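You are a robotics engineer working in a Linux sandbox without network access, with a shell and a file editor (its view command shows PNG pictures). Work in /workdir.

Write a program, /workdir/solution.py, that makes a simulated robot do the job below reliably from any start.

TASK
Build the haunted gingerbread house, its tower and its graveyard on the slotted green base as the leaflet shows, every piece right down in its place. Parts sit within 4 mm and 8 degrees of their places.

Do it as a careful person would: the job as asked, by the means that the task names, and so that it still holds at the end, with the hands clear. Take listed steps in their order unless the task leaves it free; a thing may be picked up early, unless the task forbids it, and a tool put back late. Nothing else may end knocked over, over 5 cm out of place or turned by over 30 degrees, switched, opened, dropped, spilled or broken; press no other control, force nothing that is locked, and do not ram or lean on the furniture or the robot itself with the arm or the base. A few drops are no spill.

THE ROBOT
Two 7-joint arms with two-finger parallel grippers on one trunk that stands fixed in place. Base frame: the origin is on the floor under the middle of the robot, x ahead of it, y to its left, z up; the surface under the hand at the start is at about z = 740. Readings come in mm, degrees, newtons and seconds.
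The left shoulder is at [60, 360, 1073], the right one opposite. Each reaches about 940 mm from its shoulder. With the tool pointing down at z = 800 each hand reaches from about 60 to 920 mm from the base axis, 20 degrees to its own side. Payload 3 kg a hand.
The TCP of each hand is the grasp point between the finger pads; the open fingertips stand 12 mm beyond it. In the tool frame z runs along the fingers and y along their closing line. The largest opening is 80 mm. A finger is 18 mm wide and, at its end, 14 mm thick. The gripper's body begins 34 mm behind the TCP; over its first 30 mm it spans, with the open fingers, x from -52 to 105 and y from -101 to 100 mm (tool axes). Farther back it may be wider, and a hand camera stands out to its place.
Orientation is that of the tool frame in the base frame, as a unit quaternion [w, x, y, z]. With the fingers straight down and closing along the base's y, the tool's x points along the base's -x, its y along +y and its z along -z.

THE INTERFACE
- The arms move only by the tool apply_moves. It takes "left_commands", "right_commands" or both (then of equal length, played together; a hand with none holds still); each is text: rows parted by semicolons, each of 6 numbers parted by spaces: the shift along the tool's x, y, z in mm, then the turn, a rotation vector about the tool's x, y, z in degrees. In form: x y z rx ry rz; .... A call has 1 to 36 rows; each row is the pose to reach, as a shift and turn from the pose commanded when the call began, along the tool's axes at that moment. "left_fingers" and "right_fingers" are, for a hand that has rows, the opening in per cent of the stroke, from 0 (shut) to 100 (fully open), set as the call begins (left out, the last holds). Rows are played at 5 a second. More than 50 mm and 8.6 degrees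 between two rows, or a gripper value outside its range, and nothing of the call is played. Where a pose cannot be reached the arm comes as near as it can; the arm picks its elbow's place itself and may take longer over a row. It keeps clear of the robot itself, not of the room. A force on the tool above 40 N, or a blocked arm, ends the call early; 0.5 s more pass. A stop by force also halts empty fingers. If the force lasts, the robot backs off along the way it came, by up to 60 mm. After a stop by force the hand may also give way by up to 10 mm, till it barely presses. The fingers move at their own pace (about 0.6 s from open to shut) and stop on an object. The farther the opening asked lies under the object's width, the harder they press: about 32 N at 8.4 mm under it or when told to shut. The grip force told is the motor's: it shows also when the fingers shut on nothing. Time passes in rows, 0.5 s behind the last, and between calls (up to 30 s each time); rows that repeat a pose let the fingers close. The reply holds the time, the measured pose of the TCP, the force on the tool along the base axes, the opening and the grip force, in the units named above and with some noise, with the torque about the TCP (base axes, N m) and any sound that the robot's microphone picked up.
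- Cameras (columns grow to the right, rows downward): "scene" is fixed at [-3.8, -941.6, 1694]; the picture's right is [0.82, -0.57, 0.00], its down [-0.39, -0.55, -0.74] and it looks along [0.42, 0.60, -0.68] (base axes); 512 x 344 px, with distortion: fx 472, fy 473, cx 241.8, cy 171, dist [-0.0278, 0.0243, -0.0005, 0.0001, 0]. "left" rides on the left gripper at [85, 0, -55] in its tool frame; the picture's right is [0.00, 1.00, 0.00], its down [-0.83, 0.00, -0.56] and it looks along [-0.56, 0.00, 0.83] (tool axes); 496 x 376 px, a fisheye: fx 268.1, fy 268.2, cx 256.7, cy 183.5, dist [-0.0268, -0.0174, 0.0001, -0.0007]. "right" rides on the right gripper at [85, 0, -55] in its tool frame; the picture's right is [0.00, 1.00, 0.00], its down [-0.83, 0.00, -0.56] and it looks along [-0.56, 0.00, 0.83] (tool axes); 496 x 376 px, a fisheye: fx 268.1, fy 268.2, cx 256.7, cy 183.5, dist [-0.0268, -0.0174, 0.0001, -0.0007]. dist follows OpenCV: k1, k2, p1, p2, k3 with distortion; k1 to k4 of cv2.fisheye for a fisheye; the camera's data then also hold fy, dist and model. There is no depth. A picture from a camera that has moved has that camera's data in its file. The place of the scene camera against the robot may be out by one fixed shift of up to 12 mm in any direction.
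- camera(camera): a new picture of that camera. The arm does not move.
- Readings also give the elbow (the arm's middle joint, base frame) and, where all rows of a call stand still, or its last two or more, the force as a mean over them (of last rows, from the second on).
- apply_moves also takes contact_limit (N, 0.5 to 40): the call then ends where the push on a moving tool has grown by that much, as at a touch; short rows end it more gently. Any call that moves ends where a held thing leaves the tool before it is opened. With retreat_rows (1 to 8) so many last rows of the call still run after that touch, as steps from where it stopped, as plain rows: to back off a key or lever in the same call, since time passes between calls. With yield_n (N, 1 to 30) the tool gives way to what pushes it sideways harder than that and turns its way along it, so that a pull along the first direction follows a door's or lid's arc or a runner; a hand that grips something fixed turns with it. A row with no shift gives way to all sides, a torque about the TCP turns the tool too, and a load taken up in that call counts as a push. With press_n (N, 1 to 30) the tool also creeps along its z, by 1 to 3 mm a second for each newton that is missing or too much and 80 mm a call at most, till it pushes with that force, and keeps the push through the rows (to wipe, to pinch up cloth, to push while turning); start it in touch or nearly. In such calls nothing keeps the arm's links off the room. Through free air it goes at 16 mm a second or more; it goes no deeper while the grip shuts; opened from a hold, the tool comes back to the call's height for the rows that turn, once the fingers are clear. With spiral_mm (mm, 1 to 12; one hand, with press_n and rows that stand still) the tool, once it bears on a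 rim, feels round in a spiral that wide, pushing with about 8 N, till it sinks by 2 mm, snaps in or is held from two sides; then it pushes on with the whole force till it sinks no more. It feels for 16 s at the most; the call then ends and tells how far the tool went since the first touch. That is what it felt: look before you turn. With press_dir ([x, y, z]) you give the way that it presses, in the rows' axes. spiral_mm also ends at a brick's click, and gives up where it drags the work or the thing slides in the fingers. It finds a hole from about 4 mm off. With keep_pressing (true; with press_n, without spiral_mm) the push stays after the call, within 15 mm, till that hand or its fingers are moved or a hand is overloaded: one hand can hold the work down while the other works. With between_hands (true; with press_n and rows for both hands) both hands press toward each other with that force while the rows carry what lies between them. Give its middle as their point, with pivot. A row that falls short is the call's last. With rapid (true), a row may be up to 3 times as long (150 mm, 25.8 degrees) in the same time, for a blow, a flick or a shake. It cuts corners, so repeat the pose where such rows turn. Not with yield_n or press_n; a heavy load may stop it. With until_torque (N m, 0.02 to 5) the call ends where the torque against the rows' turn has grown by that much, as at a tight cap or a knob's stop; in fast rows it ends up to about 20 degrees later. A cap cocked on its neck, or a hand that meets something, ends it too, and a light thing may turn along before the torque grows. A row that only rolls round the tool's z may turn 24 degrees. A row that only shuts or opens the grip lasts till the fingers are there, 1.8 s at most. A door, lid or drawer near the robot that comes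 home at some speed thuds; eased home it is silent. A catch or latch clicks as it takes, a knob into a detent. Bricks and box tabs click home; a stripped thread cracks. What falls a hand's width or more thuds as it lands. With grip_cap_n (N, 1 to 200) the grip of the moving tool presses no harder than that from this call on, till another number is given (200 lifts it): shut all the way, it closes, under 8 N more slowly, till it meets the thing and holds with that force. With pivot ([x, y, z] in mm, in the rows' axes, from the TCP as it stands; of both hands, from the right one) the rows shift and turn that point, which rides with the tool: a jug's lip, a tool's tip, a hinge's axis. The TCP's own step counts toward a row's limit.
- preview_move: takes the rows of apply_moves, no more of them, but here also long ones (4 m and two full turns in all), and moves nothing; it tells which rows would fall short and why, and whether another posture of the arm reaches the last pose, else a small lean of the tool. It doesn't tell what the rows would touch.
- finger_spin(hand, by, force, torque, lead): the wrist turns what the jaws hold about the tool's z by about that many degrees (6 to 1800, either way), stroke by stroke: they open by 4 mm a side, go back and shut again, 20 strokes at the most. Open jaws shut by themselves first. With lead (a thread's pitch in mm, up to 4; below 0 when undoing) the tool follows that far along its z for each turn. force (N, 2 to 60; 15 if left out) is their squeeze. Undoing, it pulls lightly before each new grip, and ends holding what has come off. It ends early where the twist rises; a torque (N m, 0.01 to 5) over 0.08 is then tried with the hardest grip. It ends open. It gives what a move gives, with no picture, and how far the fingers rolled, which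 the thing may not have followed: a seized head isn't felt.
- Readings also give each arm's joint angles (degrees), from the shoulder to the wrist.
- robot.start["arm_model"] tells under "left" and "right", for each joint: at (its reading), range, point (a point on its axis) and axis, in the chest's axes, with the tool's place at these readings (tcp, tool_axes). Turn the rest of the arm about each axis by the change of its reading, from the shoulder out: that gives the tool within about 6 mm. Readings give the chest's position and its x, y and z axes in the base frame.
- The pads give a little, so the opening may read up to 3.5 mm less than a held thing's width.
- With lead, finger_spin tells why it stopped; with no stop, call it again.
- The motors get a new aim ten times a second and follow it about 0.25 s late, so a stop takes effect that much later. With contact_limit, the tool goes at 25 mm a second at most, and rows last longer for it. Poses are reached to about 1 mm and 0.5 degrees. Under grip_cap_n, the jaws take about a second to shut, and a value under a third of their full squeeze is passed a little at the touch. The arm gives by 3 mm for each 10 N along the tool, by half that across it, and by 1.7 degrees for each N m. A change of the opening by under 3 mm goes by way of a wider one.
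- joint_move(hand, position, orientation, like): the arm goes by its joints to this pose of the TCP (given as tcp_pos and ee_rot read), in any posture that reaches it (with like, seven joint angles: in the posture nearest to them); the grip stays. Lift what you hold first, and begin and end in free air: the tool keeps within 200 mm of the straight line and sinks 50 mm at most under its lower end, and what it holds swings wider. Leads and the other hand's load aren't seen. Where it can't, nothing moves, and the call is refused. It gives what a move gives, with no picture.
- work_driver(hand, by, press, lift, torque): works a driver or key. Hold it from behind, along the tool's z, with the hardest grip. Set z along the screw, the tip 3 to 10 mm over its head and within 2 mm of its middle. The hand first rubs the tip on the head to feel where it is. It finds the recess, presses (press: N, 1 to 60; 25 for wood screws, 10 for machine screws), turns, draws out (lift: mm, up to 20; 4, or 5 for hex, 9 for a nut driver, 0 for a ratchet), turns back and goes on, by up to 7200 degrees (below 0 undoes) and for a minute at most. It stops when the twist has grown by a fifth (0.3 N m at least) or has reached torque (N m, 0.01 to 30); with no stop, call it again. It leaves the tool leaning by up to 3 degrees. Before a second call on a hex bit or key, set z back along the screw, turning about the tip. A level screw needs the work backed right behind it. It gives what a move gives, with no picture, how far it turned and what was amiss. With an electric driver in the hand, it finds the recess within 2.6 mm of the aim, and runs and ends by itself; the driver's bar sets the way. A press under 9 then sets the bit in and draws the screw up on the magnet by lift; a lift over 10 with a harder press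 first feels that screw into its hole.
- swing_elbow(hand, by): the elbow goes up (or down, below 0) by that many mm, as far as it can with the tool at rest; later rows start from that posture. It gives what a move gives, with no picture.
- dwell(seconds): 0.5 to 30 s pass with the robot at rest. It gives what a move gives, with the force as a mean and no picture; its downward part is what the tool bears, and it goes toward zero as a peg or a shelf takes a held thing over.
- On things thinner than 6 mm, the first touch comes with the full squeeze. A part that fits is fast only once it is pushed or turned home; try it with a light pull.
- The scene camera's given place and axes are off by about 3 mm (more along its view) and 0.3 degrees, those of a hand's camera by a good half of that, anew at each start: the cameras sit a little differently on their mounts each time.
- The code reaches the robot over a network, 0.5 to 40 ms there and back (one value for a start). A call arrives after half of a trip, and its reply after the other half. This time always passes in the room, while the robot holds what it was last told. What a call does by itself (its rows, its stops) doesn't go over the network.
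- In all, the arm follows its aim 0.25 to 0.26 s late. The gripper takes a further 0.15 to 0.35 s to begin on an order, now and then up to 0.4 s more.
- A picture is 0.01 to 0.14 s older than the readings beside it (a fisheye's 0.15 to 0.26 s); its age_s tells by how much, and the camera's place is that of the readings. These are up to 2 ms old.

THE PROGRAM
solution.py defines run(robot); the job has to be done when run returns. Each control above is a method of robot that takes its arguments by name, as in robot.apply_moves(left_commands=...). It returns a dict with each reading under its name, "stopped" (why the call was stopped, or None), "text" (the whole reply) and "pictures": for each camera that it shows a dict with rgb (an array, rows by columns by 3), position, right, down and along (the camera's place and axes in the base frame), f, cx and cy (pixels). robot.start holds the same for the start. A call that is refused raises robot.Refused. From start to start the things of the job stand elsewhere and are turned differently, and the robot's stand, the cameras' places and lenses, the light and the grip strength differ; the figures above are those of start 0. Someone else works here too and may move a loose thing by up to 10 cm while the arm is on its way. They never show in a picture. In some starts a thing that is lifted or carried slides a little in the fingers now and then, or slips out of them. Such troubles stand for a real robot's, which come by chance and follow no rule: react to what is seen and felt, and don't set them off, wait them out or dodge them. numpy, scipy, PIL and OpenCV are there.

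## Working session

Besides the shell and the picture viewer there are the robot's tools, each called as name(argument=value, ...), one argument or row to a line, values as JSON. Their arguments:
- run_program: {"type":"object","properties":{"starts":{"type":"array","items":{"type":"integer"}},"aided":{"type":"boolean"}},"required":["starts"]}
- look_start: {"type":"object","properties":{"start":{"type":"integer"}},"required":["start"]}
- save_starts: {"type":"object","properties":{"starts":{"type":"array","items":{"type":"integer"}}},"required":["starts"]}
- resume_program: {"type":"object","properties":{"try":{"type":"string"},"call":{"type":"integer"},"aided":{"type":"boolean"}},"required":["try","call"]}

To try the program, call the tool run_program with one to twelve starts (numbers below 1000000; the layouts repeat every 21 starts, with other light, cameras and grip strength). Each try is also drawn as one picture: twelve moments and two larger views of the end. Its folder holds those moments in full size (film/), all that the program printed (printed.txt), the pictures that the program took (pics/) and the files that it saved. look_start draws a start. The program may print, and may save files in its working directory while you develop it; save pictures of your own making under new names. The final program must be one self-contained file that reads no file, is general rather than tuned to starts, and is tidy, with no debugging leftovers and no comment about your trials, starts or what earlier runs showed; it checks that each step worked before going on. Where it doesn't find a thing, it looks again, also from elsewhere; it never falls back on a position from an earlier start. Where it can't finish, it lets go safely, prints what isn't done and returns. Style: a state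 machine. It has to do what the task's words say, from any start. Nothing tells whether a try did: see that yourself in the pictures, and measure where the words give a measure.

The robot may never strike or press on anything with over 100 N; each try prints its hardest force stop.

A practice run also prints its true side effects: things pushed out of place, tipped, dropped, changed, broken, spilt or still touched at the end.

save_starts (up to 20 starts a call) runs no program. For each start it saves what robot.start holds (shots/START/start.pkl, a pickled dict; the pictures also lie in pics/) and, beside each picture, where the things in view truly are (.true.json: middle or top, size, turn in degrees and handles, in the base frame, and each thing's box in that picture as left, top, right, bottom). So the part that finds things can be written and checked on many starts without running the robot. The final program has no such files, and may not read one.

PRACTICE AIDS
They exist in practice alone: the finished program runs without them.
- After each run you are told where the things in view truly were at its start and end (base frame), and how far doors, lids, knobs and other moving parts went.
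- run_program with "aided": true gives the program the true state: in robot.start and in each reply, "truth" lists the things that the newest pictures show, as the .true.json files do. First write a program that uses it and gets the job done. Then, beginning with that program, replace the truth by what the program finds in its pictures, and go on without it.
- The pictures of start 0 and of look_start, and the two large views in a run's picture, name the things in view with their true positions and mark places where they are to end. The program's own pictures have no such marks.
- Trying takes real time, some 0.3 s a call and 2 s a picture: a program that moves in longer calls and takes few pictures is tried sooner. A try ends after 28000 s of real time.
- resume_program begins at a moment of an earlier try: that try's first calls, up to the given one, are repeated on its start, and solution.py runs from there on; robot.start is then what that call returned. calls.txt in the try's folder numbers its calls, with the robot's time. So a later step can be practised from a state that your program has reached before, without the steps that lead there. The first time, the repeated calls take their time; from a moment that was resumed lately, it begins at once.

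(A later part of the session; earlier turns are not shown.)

```bash
cd /workdir; cat dev/src/90_builder.py
```

```text
# ----------------------------------------------------------------------------------------------
# The job
# ----------------------------------------------------------------------------------------------

class State(Enum):
    SURVEY = auto()
    PLAN = auto()
    FIND = auto()
    PICK = auto()
    DRAG = auto()
    DRAW = auto()
    LIFT = auto()
    CARRY = auto()
    HAND_OVER = auto()
    INSERT = auto()
    CHECK = auto()
    INSPECT = auto()
    RECOVER = auto()
    FINISH = auto()
    DONE = auto()


# Where a part may wait to be measured, in the frame of its goal.
HOVERS = [(x, y, z) for z in (22, 36, 60, 100) for x, y in ((0, 0), (0, 8), (0, -8), (8, 0), (-8, 0))]
TOUCH, PRESS = 6.0, 9.0
PATIENCE, MOST_STROKES, MOST_STEPS = 3, 25, 90


class Builder:
    """The state machine. Each state is a method that returns the next one."""

    def __init__(self, robot):
        self.world = World()
        self.body = Body(robot, self.world)
        self.eyes = Eyes(self.body)
        self.leg = self.origin = self.trusted = None
        self.early, self.barred, self.counts = [], [], Counter()

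    def run(self):
        state = State.SURVEY
        while state is not State.DONE:
            if self.count(len(self.world.open_places())) > MOST_STEPS:
                state = State.FINISH
            try:
                state = getattr(self, state.name.lower())()
            except (Setback, self.body.robot.Refused) as setback:
                print(f"{state.name.lower()}: {setback}")
                state = State.DONE if state is State.FINISH else State.RECOVER
        for place in self.world.open_places():
            print(f"not done: step {place.step}, {place.kind}")

    def count(self, event):
        """Counts an event and returns how often it has now happened."""
        self.counts[event] += 1
        return self.counts[event]

    def survey(self):
        """Finds everything, and the way along which the base has to be drawn, if it has."""
        world = self.world
        self.eyes.survey((-40, 0, 40)[self.count("survey") % 3])
        if any(part.pose is None for part in world.parts) and self.count(("missing", len(world.open_places()))) == 1:
            return State.SURVEY
        if world.places[1].part is None and (world.path or not within_reach(world, self.body.arms)):
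            self.find_path()
        self.early = None
        return State.PLAN

    def find_path(self):
        self.world.path = base_path(self.world) if self.counts["stroke"] < MOST_STROKES else []

    def plan(self):
        """Chooses the next leg: a part that is in the way, the base, or the leaflet's next part."""
        world, arms = self.world, self.body.arms
        if not world.open_places():
            return State.INSPECT
        if self.early is None:
            self.early = world.covering_parts() or (swept_parts(world) if world.path else shut_in(world, arms))
        while self.early:
            part = self.early[0]
            self.leg = part.pose is not None and self.count(part) < 6 and Ways(world, arms, part).leg_aside()
            if self.leg:
                return State.PICK
            self.early.remove(part)
        if world.path and world.places[0].part:
            self.leg = handle_leg(world, arms, world.places[0])
            if self.leg:
                return State.PICK
            world.path = []
        place = world.open_places()[0]
        self.leg = best_leg(world, arms, place)
        if self.leg and len(self.leg.part.misgrips) > PATIENCE and not self.leg.part.seated:
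            self.leg = Ways(world, arms, self.leg.part).drag() or self.leg
        if not self.leg and self.count(("cramped", place)) < 3 * PATIENCE:
            self.leg = freeing_leg(world, arms, place)
        if self.leg:
            return State.PICK
        return State.SURVEY if self.count(("no way", place)) <= PATIENCE else State.FINISH

    def find(self):
        """Looks for a part that is not where it was thought to be."""
        part, self.early, before = self.leg.part, None, self.leg.part.middle
        self.world.reopen(part)
        if self.eyes.find_again(part):
            self.trusted = part if np.linalg.norm(part.middle - before) < 4 else None
            return State.PLAN
        part.pose, part.fallen = None, True
        return State.SURVEY

    def pick(self):
        """Checks from close by where the part is, and grips it."""
        body, leg = self.body, self.leg
        hand, part, planned = leg.hand, leg.part, gripped_pose(leg.part, leg.seating) @ leg.grasp
        hover = planned @ shift(z=-APPROACH)
        body.park(OTHER[hand])
        part.misgrips.append(planned)
        body.travel(hand, body.arms[hand].solve(hover[None], leg.joints[None])[0][0], leg.opening)
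        part.misgrips.pop()
        if not self.eyes.confirm(part, self.eyes.look(hand)) and part is not self.trusted:
            return State.FIND
        tool = gripped_pose(part, leg.seating) @ leg.grasp
        if not is_near(planned, tool, 5, 10):
            return State.PLAN
        self.trusted = None
        if not leg.width:
            return State.DRAG
        met = self.reach_for(tool)
        if not met:
            body.fingers(hand, 0)
        if met or not -5 < body.gap(hand) - leg.width < 3:
            print(f"pick: the fingers {'met something at' if met else 'did not close on'} the {part.name}")
            part.misgrips.append(tool)
            part.fallen = not part.seated
            body.fingers(hand, leg.opening)
            body.slide(hand, hover, 15)
            return State.FIND
        offset = twisted(twist_of(inverse(tool) @ body.tool(hand)) * (1, 0, 1, 0, 1, 0))
        body.loads[hand], self.barred, self.counts["setback"] = (part, inverse(leg.grasp @ offset)), [], 0
        return State.DRAW if self.world.path and leg.place.part is part else State.LIFT

    def reach_for(self, tool):
        """Brings the open fingers to this pose, or by touch to just above the floor if they are to be that
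        low. Returns why they were stopped before, if they were."""
        body, hand = self.body, self.leg.hand
        low = Terrain([self.world.bench, self.world.base]).finger_room(tool[None], self.leg.opening)[0] < 2.5
        met = body.slide(hand, tool @ shift(z=-28), 15) or body.slide(hand, shift(z=2 * low) @ tool, 5, contact_limit=TOUCH)
        if met:
            return met
        body.settle(hand, shift(z=2 * low) @ tool, 0.7)
        if low and body.slide(hand, shift(z=-3) @ tool, 1, contact_limit=2):
            body.slide(hand, shift(z=0.6) @ body.tool(hand))
        return None

    def drag(self):
        """Presses the fingertips lightly on top of a cramped part and slides it into the open."""
        body, hand, part = self.body, self.leg.hand, self.leg.part
        tool, way = part.pose @ self.leg.grasp, (self.goal() - part.pose)[:2, 3]
        body.slide(hand, shift(z=10) @ tool, 8, contact_limit=TOUCH)
        body.slide(hand, shift(z=-6) @ tool, 1, contact_limit=2)
        pressed = shift(z=-1.5) @ body.tool(hand)
        body.play(hand, [pressed, *between(pressed, shift(*way) @ pressed, 4)], contact_limit=15)
        part.pose = shift(*(body.tool(hand) - pressed)[:2, 3]) @ part.pose
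        part.fallen, part.misgrips = True, []
        body.play(hand, [shift(z=6) @ body.tool(hand), body.tool(hand) @ shift(z=-APPROACH)])
        return State.FIND

    def draw(self):
        """Draws the base one stroke along its path by the side wall in the hand. The base may lag behind the
        hand, so the wall is brought back over its slot, as the camera shows that, before it is let go."""
        body, world, hand, part = self.body, self.world, self.leg.hand, self.leg.part
        handle, over_slot = inverse(world.base.pose) @ body.tool(hand), self.leg.place.pose
        self.counts[len(world.open_places())] = 0
        self.count("stroke")
        stopped = body.play(hand, [pose @ handle for pose in next_stroke(world)], contact_limit=20)
        reached = body.tool(hand) @ inverse(handle)
        world.put_ground(world.base, shift(*reached[:2, 3], BASE_Z) @ turn(z=yaw_of(reached)))
        views = self.eyes.look(hand)
        seen = self.eyes.find_ground(world.base, views) and self.eyes.follow_ground(world.base, views)
        if seen:
            body.slide(hand, shift(*(world.base.pose @ over_slot - part.pose)[:2, 3]) @ body.tool(hand), 5, contact_limit=TOUCH)
        self.let_go(self.leg.opening)
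        world.reopen(part)
        self.early = None
        if stopped:
            print(f"draw: the base did not go all the way: {stopped}")
        if stopped or not seen:
            return State.SURVEY
        self.find_path()
        return State.CHECK if world.path else State.SURVEY

    def lift(self):
        """Lifts the gripped part clear."""
        body, hand, part = self.body, self.leg.hand, self.leg.part
        self.origin = Place(0, part.name, inverse(self.world.bench.pose) @ part.pose, "bench", part.seated)
        part.seated, part.doubt = False, 0
        part.misgrips.append(body.tool(hand))
        body.play(hand, [shift(z=z) @ body.tool(hand) for z in (4, 10, 20, APPROACH)])
        self.keep_hold()
        part.misgrips, part.fallen = [], False
        return State.CARRY

    def holds(self):
        """Whether the leg's part is in the fingers."""
        self.body.place_loads()
        return self.body.gap(self.leg.hand) > 3

    def keep_hold(self):
        if not self.holds():
            raise Setback(f"the {self.leg.part.name} has left the fingers")

    def goal(self):
        return self.world.goal(self.leg.place) @ self.leg.part.kind.twist(self.leg.twist)

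    def take_aim(self):
        """Chooses how the part is let go as it now sits in the fingers, and another place if that has become hard."""
        ways, last, due = WaysOn(self.body, self.leg, self.barred), self.leg, self.world.open_places()[0]
        leg = last.place.on != "air" and ways.leg(last.place, None, heading_costs(last.part) if last.place is due else last.later)
        if not leg or leg.cost > last.cost + 5:
            leg = cheapest([leg, ways.first_leg(due) if due.kind == last.part.name else None]) or ways.leg_aside()
        leg = leg or cheapest([ways.leg(self.origin, None, 0)])
        if not leg:
            raise Setback(f"there is nowhere to put the {last.part.name} as it is held")
        self.leg = leg

    def hover_posture(self):
        """A posture that holds the part over its goal, with some room around it."""
        body, hand, goal = self.body, self.leg.hand, self.goal()
        level = turn(z=yaw_of(goal))[:3, :3]
        tools = np.array([shift(*(level @ hover)) @ goal @ inverse(body.loads[hand][1]) for hover in HOVERS])
        postures, strains = body.arms[hand].solve(tools, np.tile(self.leg.joints, (len(tools), 1)))
        rooms = body.room_along(hand, postures, body.terrain(), body.arms[OTHER[hand]].trunk, [self.leg.width])
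        return postures[np.where(np.isfinite(strains), np.minimum(rooms, 5), -np.inf).argmax()]

    def carry(self):
        """Brings the part over its goal, where both cameras measure the one against the other."""
        body, eyes, hand, part = self.body, self.eyes, self.leg.hand, self.leg.part
        self.take_aim()
        body.travel(hand, self.leg.joints if self.leg.next else self.hover_posture())
        self.keep_hold()
        watcher = eyes.move_to_see([OTHER[hand]], part, [unit(part.middle - eyes.lens(each)[:3, 3])
                                                         for each in (HANDS if self.counts["setback"] else [hand])])
        views = eyes.look(hand, *[watcher] * bool(watcher))
        self.keep_hold()
        ground, below = self.world.ground(self.leg.place), self.world.below(self.leg.place)
        if not eyes.follow_ground(ground, views):
            raise Setback(f"the {ground.name} is not where it was")
        if below and not (eyes.confirm(below.part, views, 150) and below.part.seated):
            if self.counts["setback"] >= PATIENCE - 1:
                self.world.reopen(below.part)
            raise Setback(f"the {below.kind} is not in its place")
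        if not eyes.measure_load(hand, views) and not self.counts["setback"]:
            raise Setback(f"the {part.name} does not show in the fingers")
        self.take_aim()
        goal = self.goal()
        aside, angle = np.linalg.norm((goal - part.pose)[:2, 3]), apart(goal, part.pose)[1]
        if self.leg.next:
            return State.HAND_OVER
        return State.INSERT if aside < 14 and angle < 12 else State.CARRY

    def hand_over(self):
        """Holds the part out for the other hand, and lets go once that has closed on it."""
        body, part, giving, taking = self.body, self.leg.part, self.leg, self.leg.next
        body.travel(giving.hand, giving.joints)
        self.keep_hold()
        body.travel(taking.hand, taking.joints, taking.opening)
        tool = part.pose @ taking.grasp
        met = body.slide(taking.hand, tool @ shift(z=-APPROACH), 30) or body.slide(taking.hand, tool, 5, contact_limit=TOUCH)
        if not met:
            body.fingers(taking.hand, 0)
        if met or not -5 < body.gap(taking.hand) - taking.width < 3:
            body.fingers(taking.hand, taking.opening)
            body.slide(taking.hand, tool @ shift(z=-STAND_OFF), 15)
            raise Setback(f"the {taking.hand} hand did not get hold of the {part.name}")
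        self.let_go(giving.opening, STAND_OFF)
        self.leg, part.stopovers = taking, part.stopovers + 1
        body.loads[taking.hand] = part, inverse(taking.grasp)
        return State.CARRY

    def insert(self):
        """Lowers the part until it touches; if it is not down yet, presses and feels for the socket."""
        body, hand, part, socket = self.body, self.leg.hand, self.leg.part, self.leg.place.socket
        tool = self.goal() @ inverse(body.loads[hand][1])
        hover, above = body.tool(hand), shift(z=PEG + 3) @ tool

        def height():
            return body.tool(hand)[2, 3] - tool[2, 3]

        def press(**options):
            down = body.tool(hand)[:3, :3].T @ -UP
            body.play(hand, [body.tool(hand)] * 6, press_n=PRESS, press_dir=down.round(4).tolist(), **options)

        stopped = body.slide(hand, shift(z=max(height(), PEG + 6)) @ tool, 5, contact_limit=TOUCH)
        stopped = stopped or body.slide(hand, above, 4, contact_limit=TOUCH)
        if not stopped:
            body.settle(hand, above, 0.3)
            body.slide(hand, shift(z=-4) @ tool, 2, contact_limit=TOUCH if socket else 3)
        self.keep_hold()
        for low, high, options in ((2, PEG + 4, {}), (PEG / 2, PEG + 4, {"spiral_mm": 4}), (2, PEG / 2, {})):
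            if socket and low < height() < high:
                press(**options)
        self.keep_hold()
        short = height()
        if short > PEG / 2:
            body.slide(hand, shift(z=hover[2, 3] - body.tool(hand)[2, 3]) @ body.tool(hand), 8)
            raise Setback(f"the {part.name} stopped {short:.0f} mm short")
        self.let_go(self.leg.opening)
        part.seated = socket
        return State.CHECK

    def let_go(self, opening, away=APPROACH):
        """Opens the fingers and draws them back, at least so far and until no piece of the part is between them."""
        body, hand = self.body, self.leg.hand
        skin = carry(body.loads[hand][1], self.leg.part.shape.skin)
        away = max(away, TIP_Z + 8 - skin[np.abs(skin[:, 0]) < 14, 2].min(initial=0))
        body.fingers(hand, opening)
        body.loads[hand] = None
        body.play(hand, [body.tool(hand) @ shift(z=-back) for back in (4, 12, *np.linspace(24, away, 1 + int(away / 20)))])

    def check(self):
        """Looks whether the part that was let go sits right; only then is its place filled."""
        eyes, part, place = self.eyes, self.leg.part, self.leg.place
        if place is not self.world.open_places()[0]:
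            part.stopovers, self.early = part.stopovers + 1, None
        if not place.socket:
            part.doubt = 2
            return State.PLAN
        views = eyes.look(*[hand for hand in HANDS if hand == self.leg.hand or not self.body.is_parked(hand)])
        eyes.follow_ground(self.world.ground(place), views)
        right = eyes.measure_seat(part, self.goal(), views)
        if right is None:
            part.fallen = True
            return State.FIND
        if not right:
            print(f"check: the {part.name} does not sit right")
        elif place is self.world.open_places()[0] and place.kind == part.name and self.faces_right(part, place):
            self.world.fill(place, part)
        return State.PLAN

    def faces_right(self, part, place):
        """Whether a part with one face looks the way that the leaflet shows, or can be turned no better."""
        if part.kind.faces > 1:
            return True
        part.faced = 0.0
        self.eyes.find_face(part, [])
        return part.faced < FACED or self.count("face") > 3 or apart(part.pose, self.world.goal(place))[1] < 6

    def inspect(self):
        """Looks the finished work over. A part that no longer sits right is placed again."""
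        world, eyes, views = self.world, self.eyes, []
        for _ in range(3):
            views += eyes.look_closely(world.base, views, distances=(300, 380))
        eyes.follow_ground(world.base, views)
        for place in world.places[::-1]:
            part, above = place.part, [other for other in world.places if other.rests_on(place)]
            goal = world.goal(place)
            goal = goal @ turn(z=(yaw_of(part.pose) - yaw_of(goal)) * (part.kind.sides > 2))
            verdict = judge(views, part.shape, part.pose, world.seen(part))
            looks_right = verdict.edges > 0.6 or verdict.seen < 100 or any(other.kind == "roof" for other in above)
            if looks_right and apart(part.pose, goal)[0] < 3 and all(other.part for other in above):
                continue
            if not eyes.measure_seat(part, goal, views, 3.6, 6):
                print(f"inspect: the {part.name} no longer sits right")
                world.reopen(part)
        self.early = None
        return State.PLAN if world.open_places() and self.count("inspect") < 3 else State.FINISH

    def recover(self):
        """After a setback: goes on with the part if it is still held, else looks for it or at everything."""
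        body = self.body
        body.rest()
        if not any(body.loads.values()):
            return State.SURVEY
        if self.holds() and self.count("setback") < 3 * PATIENCE:
            self.barred += [self.leg.place] * (self.counts["setback"] % PATIENCE == 0)
            return State.CARRY
        part = self.leg.part
        self.set_down()
        part.pose, part.doubt, part.fallen = self.world.laid_down(part.shape, part.pose), 15, True
        return State.FIND

    def set_down(self):
        """Lowers what is still in the fingers until it touches, and lets go."""
        body, hand = self.body, self.leg.hand
        if self.holds():
            body.slide(hand, shift(z=-300) @ body.tool(hand), 5, contact_limit=3)
            body.place_loads()
            self.let_go(min(STROKE, body.gap(hand) + 10))
        else:
            body.loads[hand] = None
            body.fingers(hand, 12)

    def finish(self):
        """Lets go and takes the hands away."""
        if any(self.body.loads.values()):
            self.set_down()
        for hand in HANDS:
            self.body.park(hand)
        return State.DONE


def run(robot):
    Builder(robot).run()
```

```bash
cd /workdir; cat dev/dg.sh; ls runs/032_start250; bash dev/dg.sh 032_start250 730 800 220 | head -70; cat runs/032_start250/printed.txt | tail -20
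```

```text
#!/bin/bash
# dg.sh folder from_time to_time : condensed log
awk -v a=$2 -v b=$3 '{buf=buf $0 "\n"} /^\[[0-9]+s/{t=substr($1,2)+0; if(t>=a&&t<=b) printf "%s",buf; buf=""}' /workdir/runs/$1/dbg.txt | grep -v "follow_ground .* True\|stop: stopped in row . (.* hand): the force on the tool changed\|\] lift\|find_ground .* True" | sed 's/-0\.0,/0,/g; s/ 0\.0,/ 0,/g; s/, /,/g; s/^ *//; s/ cpu[0-9.]*//; s/stopped in row/row/' | cut -c1-${4:-135}
calls.txt
dbg.txt
film
film.png
log.pkl
pics
printed.txt
snaps.pkl
solution.py
measure_load roof p77 True [1.6,-0.3,-0.7,0.2,-0.8,0.4] e0.91 n1128  
[733s c386 p77] carry
release [0.2,0.8,0.5,0.1,-0.4,0.2] F [0.6,1.5,0.4] gap 21.9 lean 10
[742s c394 p77] insert
measure_seat roof p79 True [0.0,-0.3,-0.2,-0.3,-0.3,-0.1] e0.88 n1166 w1.23 
[744s c397 p79] check
[744s c397 p79] plan wide drum right cost 3.3 w40 lean 48 -> base wide drum step 5
confirm wide drum p80 True [-0.6,1.7,-2.5,2.7,2.3,-0.9] e0.80 n365 w1.25 faced 36.5
[764s c408 p80] pick
sound [('heard','thud')]
stop: row 2 (right hand): the held thing left the tool; the comma F [0.3,-0.8,0.3]  []
sound [('heard','thud')]
[768s c411 p80] carry
!! carry: the right arm was stopped on its way: row 2 (right hand): the held thing left the tool; the commanded pose is now the measured one
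[770s c413 p80] recover
search wide drum p82 False None e0.11 n350 w-0.20 
[783s c420 p82] find
carry: the right arm was stopped on its way: stopped in row 2 (right hand): the held thing left the tool; the commanded pose is now the measured one
not done: step 5, wide drum
not done: step 5, slim drum
not done: step 6, spire
not done: step 6, chimney
not done: step 7, pumpkin
not done: step 7, ghost
not done: step 7, tree
not done: step 8, gravestone
not done: step 8, gravestone
not done: step 8, gravestone
not done: step 9, fence
not done: step 9, fence
sim 1198 s, real 2348 s, cpu 589 s, mem 443 MB
```

```bash
cd /workdir; cat dev/src/60_view.py
```

```text
# ----------------------------------------------------------------------------------------------
# Pictures
# ----------------------------------------------------------------------------------------------

# Each colour in a balanced picture, as (red less green, blue less green, log of brightness):
# its middle, the way in which shade spreads it, and its width across that way.
PALETTE = {
    PALE: ((0.17, -0.16, 0.10), (-0.02, 0.00, 0.20), 0.030),
    BLUE: ((-0.10, 0.05, 0.02), (-0.01, 0.01, 0.10), 0.019),
    WOOD: ((0.43, -0.35, 0.01), (-0.03, 0.00, 0.10), 0.030),
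    GREEN: ((-0.09, -0.37, -0.24), (0.01, 0.02, 0.10), 0.035),
    BISCUIT: ((0.76, -0.46, -0.56), (-0.18, 0.08, 0.30), 0.090),
    PURPLE: ((0.51, 0.40, -0.34), (-0.01, -0.08, 0.13), 0.081),
    ORANGE: ((0.95, -0.62, -0.25), (-0.05, 0.05, 0.25), 0.090),
    BRICK: ((0.77, -0.19, -0.96), (-0.20, 0.02, 0.28), 0.146),
    STONE: ((0.33, -0.26, -0.19), (-0.06, 0.03, 0.24), 0.073),
    LIQUORICE: ((0.49, -0.22, -1.15), (-0.17, 0.04, 0.44), 0.103),
    YELLOW: ((0.42, -0.95, -0.30), (0.00, 0.05, 0.30), 0.080),
    BLACK: ((0.08, -0.08, -1.60), (0.00, 0.00, 0.40), 0.100),
}
# The same in full light, and in shade, where things take on some of the colour of what is around them.
SHADES = [
    (BISCUIT, (0.68, -0.45, -0.05), (-0.04, 0.02, 0.20), 0.040),
    (PALE, (0.16, -0.15, -0.65), (-0.02, 0.00, 0.30), 0.035),
    (BLUE, (-0.05, 0.00, -0.65), (-0.06, 0.04, 0.28), 0.030),
    (WOOD, (0.50, -0.38, -0.45), (-0.08, 0.05, 0.25), 0.030),
    (WOOD, (0.42, -0.35, -0.95), (0.03, -0.01, 0.30), 0.060),
    (GREEN, (-0.08, -0.40, -0.85), (0.02, 0.07, 0.40), 0.080),
    (BISCUIT, (0.80, -0.53, -1.15), (0.15, -0.02, 0.20), 0.085),
    (PURPLE, (0.58, 0.26, -0.95), (-0.04, 0.10, 0.35), 0.120),
    (ORANGE, (1.08, -0.60, -0.65), (-0.03, 0.02, 0.20), 0.070),
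    (BRICK, (1.15, -0.26, -1.15), (-0.12, 0.03, 0.20), 0.080),
    (STONE, (0.29, -0.22, -0.75), (-0.03, 0.03, 0.25), 0.040),
    (STONE, (0.39, -0.26, -0.70), (-0.02, 0.00, 0.15), 0.035),
    (STONE, (0.19, -0.31, -1.00), (-0.02, 0.03, 0.28), 0.065),
    (LIQUORICE, (0.47, -0.21, -1.20), (-0.10, 0.00, 0.22), 0.055),
    (LIQUORICE, (0.62, -0.20, -1.50), (-0.05, 0.00, 0.20), 0.070),
]
# How far a pixel that looks like one colour (column) still speaks for another (row).
KINSHIP = np.eye(len(PALETTE) + 1, len(PALETTE), dtype=np.float32)
KINSHIP[PALE, STONE] = KINSHIP[STONE, PALE] = KINSHIP[BISCUIT, YELLOW] = 1.0
KINSHIP[BISCUIT, [ORANGE, BRICK]] = KINSHIP[[ORANGE, BRICK], BISCUIT] = KINSHIP[LIQUORICE, [BRICK, BLACK]] = 0.6
# The logs of red and of blue over green for the table, the mat, the racks and the base.
BACKDROP = np.array([(0.16, -0.18), (-0.10, 0.05), (0.37, -0.45), (-0.08, -0.40)])


@lru_cache(maxsize=32)
def gripper_shape(gap):
    """The fingers at this gap and the hand's body, for telling what they hide."""
    low, high = gripper_boxes(gap)
    return Shape([block(*zip(a, b), PALE, 100) for a, b in zip(low - 1, high + 1)][:2 * len(FINGER) + 4])


def colour_features(rgb):
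    level = rgb.mean(-1) + 8
    return np.stack([(rgb[..., 0] - rgb[..., 1]) / level, (rgb[..., 2] - rgb[..., 1]) / level, np.log(level)], -1)


def sample(image, pixels):
    """The image's values at these places (any array of column and row)."""
    flat = pixels.reshape(-1, 2).astype(np.float32)
    flat = np.pad(flat, ((0, -len(flat) % 256 + 256), (0, 0))).reshape(-1, 256, 2)
    values = cv2.remap(image, flat, None, cv2.INTER_LINEAR, borderMode=cv2.BORDER_REPLICATE)
    return values.reshape(-1, *image.shape[2:])[:pixels.size // 2].reshape(pixels.shape[:-1] + image.shape[2:])


class Camera:
    """What has been learnt of a hand's camera: its true pose in the one given, and its colour cast."""

    def __init__(self):
        self.mount, self.tints = np.eye(4), np.zeros((200, 200), np.float32)

    def learn_tints(self, rgb):
        logs = np.log(rgb[:250:3, ::3][rgb[:250:3, ::3, 1] > 50] + 4)
        self.tints += np.histogram2d(logs[:, 0] - logs[:, 1], logs[:, 2] - logs[:, 1], 200, [(-1.005, 0.995)] * 2)[0]

    def gains(self):
        """The gains of red, green and blue that bring the backdrop to its usual colours."""
        density = cv2.GaussianBlur(self.tints, (0, 0), 2.5) ** 0.25
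        match = sum(density[x - 25:x + 26, y - 25:y + 26] for x, y in np.rint(100 + 100 * BACKDROP).astype(int))
        red, blue = (np.array(np.unravel_index(match.argmax(), match.shape)) - 25) / 100
        return np.exp([-red, 0, -blue]).astype(np.float32)


class View:
    """A hand camera's picture, with the grippers (shape and pose) as they stood. Its drift is the twist
    by which the arm's true place differs from the one that was read."""

    def __init__(self, picture, camera, grippers):
        self.camera, self.grippers, self.drift = camera, grippers, np.eye(4)
        axes = Rotation.from_matrix(np.array([picture["right"], picture["down"], picture["along"]]).T)
        self.given = pose_of(picture["position"], axes.as_matrix())
        self.focal, self.centre = np.array([picture["f"], picture["fy"]]), np.array([picture["cx"], picture["cy"]])
        self.bend = np.r_[np.array(picture["dist"])[::-1], 1.0]
        self.rgb = cv2.GaussianBlur(np.asarray(picture["rgb"], np.float32), (0, 0), 0.6)
        camera.learn_tints(self.rgb)

    @property
    def pose(self):
        return self.given @ self.drift @ self.camera.mount

    @property
    def eye(self):
        return self.pose[:3, 3]

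    def features(self):
        features = colour_features(self.rgb * self.camera.gains())
        near = [np.linalg.norm(features[..., :2] - PALETTE[colour][0][:2], axis=-1) < 0.08 for colour in (BLUE, GREEN)]
        levels = np.concatenate([features[..., 2][mask] - PALETTE[colour][0][2] for mask, colour in zip(near, (BLUE, GREEN))])
        features[..., 2] -= np.median(levels) if len(levels) > 2000 else np.percentile(features[..., 2], 75)
        return features

    @cached_property
    def percentages(self):
        """For each colour, a picture of how likely each pixel is to show it. Black means a small dark spot,
        icing a thin bright line, and yellow a hue that is yellower than biscuit."""
        features, odds = self.features(), np.zeros((len(PALETTE), *self.rgb.shape[:2]), np.float32)
        for colour, middle, streak, width in [(colour, *lit) for colour, lit in PALETTE.items()] + SHADES:
            whiten = np.linalg.inv(np.linalg.cholesky(np.outer(streak, streak) + np.diag([width, width, 0.12]) ** 2))
            off = cv2.transform(features, np.column_stack([whiten, -whiten @ middle]))
            odds[colour] += np.linalg.det(whiten) / (1 + np.einsum("ijk,ijk->ij", off, off) / 7) ** 5
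        chances = np.tensordot(KINSHIP, odds, 1) / (odds.sum(0) + 0.3)
        dip = cv2.morphologyEx(np.log(self.rgb[..., 0] + 8), cv2.MORPH_BLACKHAT, np.ones((11, 11)))
        ridge = cv2.dilate(cv2.morphologyEx(np.log(self.rgb[..., 2] + 8), cv2.MORPH_TOPHAT, np.ones((9, 9))), np.ones((3, 3)))
        redness, blueness = features[..., 0], features[..., 1]
        chances[BLACK], chances[ICING] = dip / (dip + 0.2), np.clip(ridge / 0.5 - 0.2, 0, 1)
        chances[YELLOW] = np.clip((-blueness / np.maximum(redness - blueness, 0.9) - 0.4) / 0.2, 0, 1)
        return np.rint(100 * chances).astype(np.uint8)

    def chances(self, colour):
        return self.percentages[colour] * np.float32(0.01)

    @cached_property
    def relief(self):
        """How much each pixel's brightness stands out from that of the pale ones around it, from 0 to 1."""
        level = np.clip(100 * self.features()[..., 2] + 170, 0, 255)
        size = round(55 * self.focal[0] / np.clip(self.eye[2] - TABLE_Z, 110, 400)) | 1
        neutral = 255 * (np.indices(level.shape).sum(0) % 2)
        excess = level - cv2.medianBlur(np.where(self.chances(PALE) > 0.6, level, neutral).astype(np.uint8), size) - 0.5
        return cv2.morphologyEx(np.clip(np.maximum(excess, -0.5 * excess) / 7 - 0.4, 0, 1), cv2.MORPH_CLOSE, np.ones((5, 5)))

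    def chance(self, colours, pixels):
        """How likely each place in the picture (the first axis goes with the colours) shows its colour."""
        found = np.zeros(pixels.shape[:-1], np.float32)
        for colour in np.unique(colours):
            found[colours == colour] = 0.01 * sample(self.percentages[colour], pixels[colours == colour])
        return found

    def pixels(self, points):
        pose = self.pose
        x, y, z = pose[:3, :3].T @ (points - pose[:3, 3]).reshape(-1, 3).T
        off_axis = np.sqrt(x * x + y * y) + 1e-9
        angle = np.minimum(np.arctan2(off_axis, z), 1.4)
        bent = angle * np.polyval(self.bend, angle * angle) / off_axis
        pixels = [x * bent * self.focal[0] + self.centre[0], y * bent * self.focal[1] + self.centre[1]]
        return np.stack(pixels, 1).reshape(*points.shape[:-1], 2)

    def scale(self, points):
        """Pixels to a millimetre at these points."""
        return self.focal[0] / np.linalg.norm(points - self.eye, axis=-1)

    def rays(self, pixels):
        flat = (pixels - self.centre) / self.focal
        angle = bent = np.maximum(np.linalg.norm(flat, axis=-1, keepdims=True), 1e-9)
        for _ in range(5):
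            angle = np.minimum(bent / np.polyval(self.bend, angle ** 2), 1.4)
        return np.concatenate([flat / bent * np.sin(angle), np.cos(angle)], -1) @ self.pose[:3, :3].T

    def bare(self, screens):
        """A picture that is one where the view shows none of these screens (shape and pose)."""
        height, width = self.rgb.shape[:2]
        pixels = np.stack(np.meshgrid(np.arange(1.5, width, 4), np.arange(1.5, height, 4)), -1)
        free = in_sight(self.eye, self.eye + 3000 * self.rays(pixels.reshape(-1, 2)), screens).reshape(pixels.shape[:2])
        return cv2.erode(cv2.resize(free.astype(np.float32), (width, height)), np.ones((3, 3)))

    @cached_property
    def field(self):
        """A picture that is one where the view is good and shows no gripper."""
        inside = np.zeros(self.rgb.shape[:2], np.float32)
        cv2.circle(inside, np.rint(self.centre).astype(int), round(0.92 * self.focal[0]), 1, -1)
        return np.pad((inside * self.bare(self.grippers))[2:-2, 2:-2], 2)

    def sees(self, points, things):
        """Which points lie in the picture, with no gripper and none of these things before them."""
        pixels = self.pixels(points)
        seen = ((pixels > 3) & (pixels < np.array(self.rgb.shape[1::-1]) - 4)).all(1)
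        seen &= np.linalg.norm((pixels - self.centre) / self.focal, axis=1) < 0.92
        seen[seen] = in_sight(self.eye, points[seen], self.grippers + screens_of(things))
        return seen


def screens_of(things):
    return [(thing.shape, thing.pose) for thing in things]


def in_sight(eye, points, screens):
    """Which points the eye sees past these screens (shape and pose)."""
    seen = np.ones(len(points), bool)
    if len(points):
        rays, reach = unit(points - eye), np.linalg.norm(points - eye, axis=1)
        for shape, pose in screens:
            way = carry(pose, shape.middle) - eye
            if ((rays @ way) ** 2).max() > way @ way - shape.radius ** 2:
                seen &= shape.entry(pose, eye, rays) > reach - 1.5
    return seen


# ----------------------------------------------------------------------------------------------
# Fitting the models to the pictures
# ----------------------------------------------------------------------------------------------

MOUNT_SPREAD, DRIFT_SPREAD = (2, 2, 2.5, 0.2, 0.2, 0.2), (1.2, 1.2, 1.2, 0.15, 0.15, 0.15)


def twisted(twist):
    return shift(*twist[:3]) @ turn(*twist[3:])


def twist_of(pose):
    return np.r_[pose[:3, 3], rotation_vector(pose[:3, :3])]


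@dataclass
class Guess:
    """A pose for a thing. It may differ from the first one by a twist (mm and degrees, in the frame
    given) of about this spread."""
    thing: Thing
    first: np.ndarray
    frame: np.ndarray
    spread: tuple
    twist: np.ndarray = field(default_factory=lambda: np.zeros(6))

    @property
    def pose(self):
        return self.frame @ twisted(self.twist) @ inverse(self.frame) @ self.first


def level_guess(thing, pose, across=20.0, up=0.01, tilt=0.001, heading=30.0):
    return Guess(thing, pose, shift(*carry(pose, thing.shape.middle)), (across, across, up, tilt, tilt, heading))


@dataclass
class Matches:
    """Edge points of a model, each with the picture's edge nearby: how far outward that lies (pixels),
    how clear it is (0 to 1), how a move of the point shows across the edge, the point's length, and
    the chance that its colour goes on beyond it."""
    at: np.ndarray
    offset: np.ndarray
    clarity: np.ndarray
    slope: np.ndarray
    length: np.ndarray
    beyond: np.ndarray


def visible_outline(view, shape, pose, others):
    """The outline's points that the view sees, their pixels, and the outward ways in the picture."""
    edges = shape.outline(pose, view.eye)
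    margin = edges["inward"] * (1.5 / view.scale(edges["at"]))[:, None]
    edges = edges[view.sees(np.concatenate([edges["at"] + margin, edges["at"] - margin]), others).reshape(2, -1).all(0)]
    pixels, ahead, inside = view.pixels(edges["at"] + np.array([0 * edges["along"], edges["along"], edges["inward"]]))
    outward = unit((ahead - pixels)[:, ::-1] * (1, -1))
    return edges, pixels, -outward * np.sign(dot(outward, inside - pixels))[:, None]


def match_edges(view, shape, pose, others, reach):
    """Searches across the model's outline, up to reach (mm), for the picture's edges."""
    edges, pixels, outward = visible_outline(view, shape, pose, others)
    scale, rows = view.scale(edges["at"]), np.arange(len(edges))
    reach = np.clip(reach * scale, 1.6, 16)
    steps = np.arange(-4 - 2 * np.ceil(reach.max(initial=0)), 5 + 2 * np.ceil(reach.max(initial=0))) / 2
    line = pixels[:, None] + steps[:, None] * outward[:, None]
    rgb = sum(sample(view.rgb, line + side * (outward[:, ::-1] * (1, -1))[:, None]) for side in (-1, 0, 1)) / 3
    piped, blue = (edges["colour"] == ICING)[:, None], rgb[..., 2]
    ridge = 1.5 * np.maximum(0, blue[:, 3:-3] - np.maximum(blue[:, :-6], blue[:, 6:]))
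    strength = np.where(piped, ridge, np.linalg.norm(rgb[:, 4:-2] - rgb[:, 2:-4], axis=2))
    before, peak, after = strength[:, :-2], strength[:, 1:-1], strength[:, 2:]
    contrast, chance = peak / (rgb[:, 4:-4].mean(2) + 30), view.chance(edges["colour"], line)
    icing = view.chance(np.full(len(edges), ICING), line[:, 8:]) * (edges["colour"] == BISCUIT)[:, None]
    inside, outside = np.maximum(chance[:, :-8], chance[:, 2:-6]), np.maximum(chance[:, 8:], icing) * ~piped
    clarity = contrast / (contrast + 0.06) * (0.3 + 0.7 * inside) * (1 - 0.6 * outside) * ((peak >= before) & (peak > after))
    away = np.abs(steps[4:-4]) / reach[:, None]
    best = (clarity * np.where(away <= 1, 1 - 0.4 * away ** 2, 0)).argmax(1)
    before, peak, after = before[rows, best], peak[rows, best], after[rows, best]
    offset = steps[4:-4][best] + 0.25 * (after - before) / np.maximum(2 * peak - before - after, 1e-6)
    slope = np.stack([dot(view.pixels(edges["at"] + 0.1 * axis) - pixels, outward) / 0.1 for axis in np.eye(3)], 1)
    clarity = clarity[rows, best] * (away[rows, best] <= 1)
    beyond = chance[:, -1] * ~np.isin(edges["colour"], (PALE, STONE, ICING))
    return Matches(edges["at"], np.where(clarity > 0, offset, 0), clarity, slope, edges["length"] * scale, beyond)


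def twist_rates(frame, matches):
    """How the matched points move across their edges, for each part of a twist in this frame."""
    slope, arm = matches.slope @ frame[:3, :3], (matches.at - frame[:3, 3]) @ frame[:3, :3]
    return np.hstack([slope, np.radians(np.cross(arm, slope))])


def fit(views, guesses, things, reaches, drifting=False, cameras=()):
    """Moves the guesses until the models' outlines lie on the pictures' edges, and with them the views'
    drifts, if asked, and the mounts of the cameras named. The things may hide the outlines."""
    if not views:
        return
    drifters = list(views) if drifting else []
    unknowns = [*guesses, *drifters, *cameras]
    spreads = [guess.spread for guess in guesses] + [DRIFT_SPREAD] * len(drifters) + [MOUNT_SPREAD] * len(cameras)
    prior = np.concatenate(spreads) ** -2.0
    for reach in reaches:
        rates, offsets, weights, limits = [], [], [], []
        for view, guess in product(views, guesses):
            found = match_edges(view, guess.thing.shape, guess.pose, [t for t in things if t is not guess.thing], reach)
            own, seeing = twist_rates(guess.frame @ shift(*guess.twist[:3]), found), -twist_rates(view.pose, found)
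            rates.append(np.hstack([own * (unknown is guess) + seeing * (unknown is view or unknown is view.camera)
                                    for unknown in unknowns]))
            scale = view.scale(found.at)
            offsets.append(found.offset)
            weights.append(found.clarity ** 2 * found.length / 6 / (0.3 ** 2 + (0.25 * scale) ** 2))
            limits.append(np.maximum(0.5, 0.3 * reach * scale))
        rates, offsets, weights, limits = map(np.concatenate, (rates, offsets, weights, limits))
        twists = np.concatenate([guess.twist for guess in guesses] + [twist_of(view.drift) for view in drifters]
                                + [twist_of(camera.mount) for camera in cameras])
        step = np.zeros(len(prior))
        for slack in (3, 1.7, 1, 1):
            trust = weights / (1 + ((offsets - rates @ step) / (slack * limits)) ** 2) ** 2
            stiffness = rates.T @ (rates * trust[:, None]) + np.diag(prior)
            step = np.linalg.solve(stiffness, rates.T @ (trust * offsets) - prior * twists)
        twists = iter((twists + step).reshape(-1, 6))
        for guess in guesses:
            guess.twist = next(twists)
        for view in drifters:
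            view.drift = twisted(next(twists))
        for camera in cameras:
            camera.mount = twisted(next(twists))


@dataclass
class Verdict:
    """How well pictures bear out a pose: the share of the outline that lies on clear edges, the share of
    the surroundings that have its colour too, and the length of outline seen (pixels)."""
    edges: float
    around: float
    seen: float


def judge(views, shape, pose, others):
    sums = np.zeros(3)
    for view in views:
        found = match_edges(view, shape, pose, others, 1.5)
        close = 1 / (1 + (found.offset / np.maximum(0.8, 0.7 * view.scale(found.at))) ** 4)
        sums += np.array([np.minimum(1, found.clarity / 0.45) * close, found.beyond, np.ones(len(close))]) @ found.length
    return Verdict(*(sums[:2] / max(sums[2], 1e-6)), sums[2])


def mark_shares(views, kind, poses, others):
    """For each of these poses of the same form, how well their colours show at the marks that the
    views would see, and how much of the marks they would see at all."""
    at, normals = carry(poses, kind.marks["at"]), kind.marks["normal"] @ np.swapaxes(poses[..., :3, :3], -1, -2)
    shown, seen = np.zeros((2, len(poses)))
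    for view in views:
        weights = np.clip(3 * dot(unit(view.eye - at), normals) - 0.5, 0, 1) * view.scale(at)
        weights *= view.sees(at.reshape(-1, 3), others).reshape(weights.shape)
        shown += dot(weights, view.chance(kind.marks["colour"], view.pixels(at).swapaxes(0, 1)).T - 0.25)
        seen += weights.sum(1)
    return shown, seen
```

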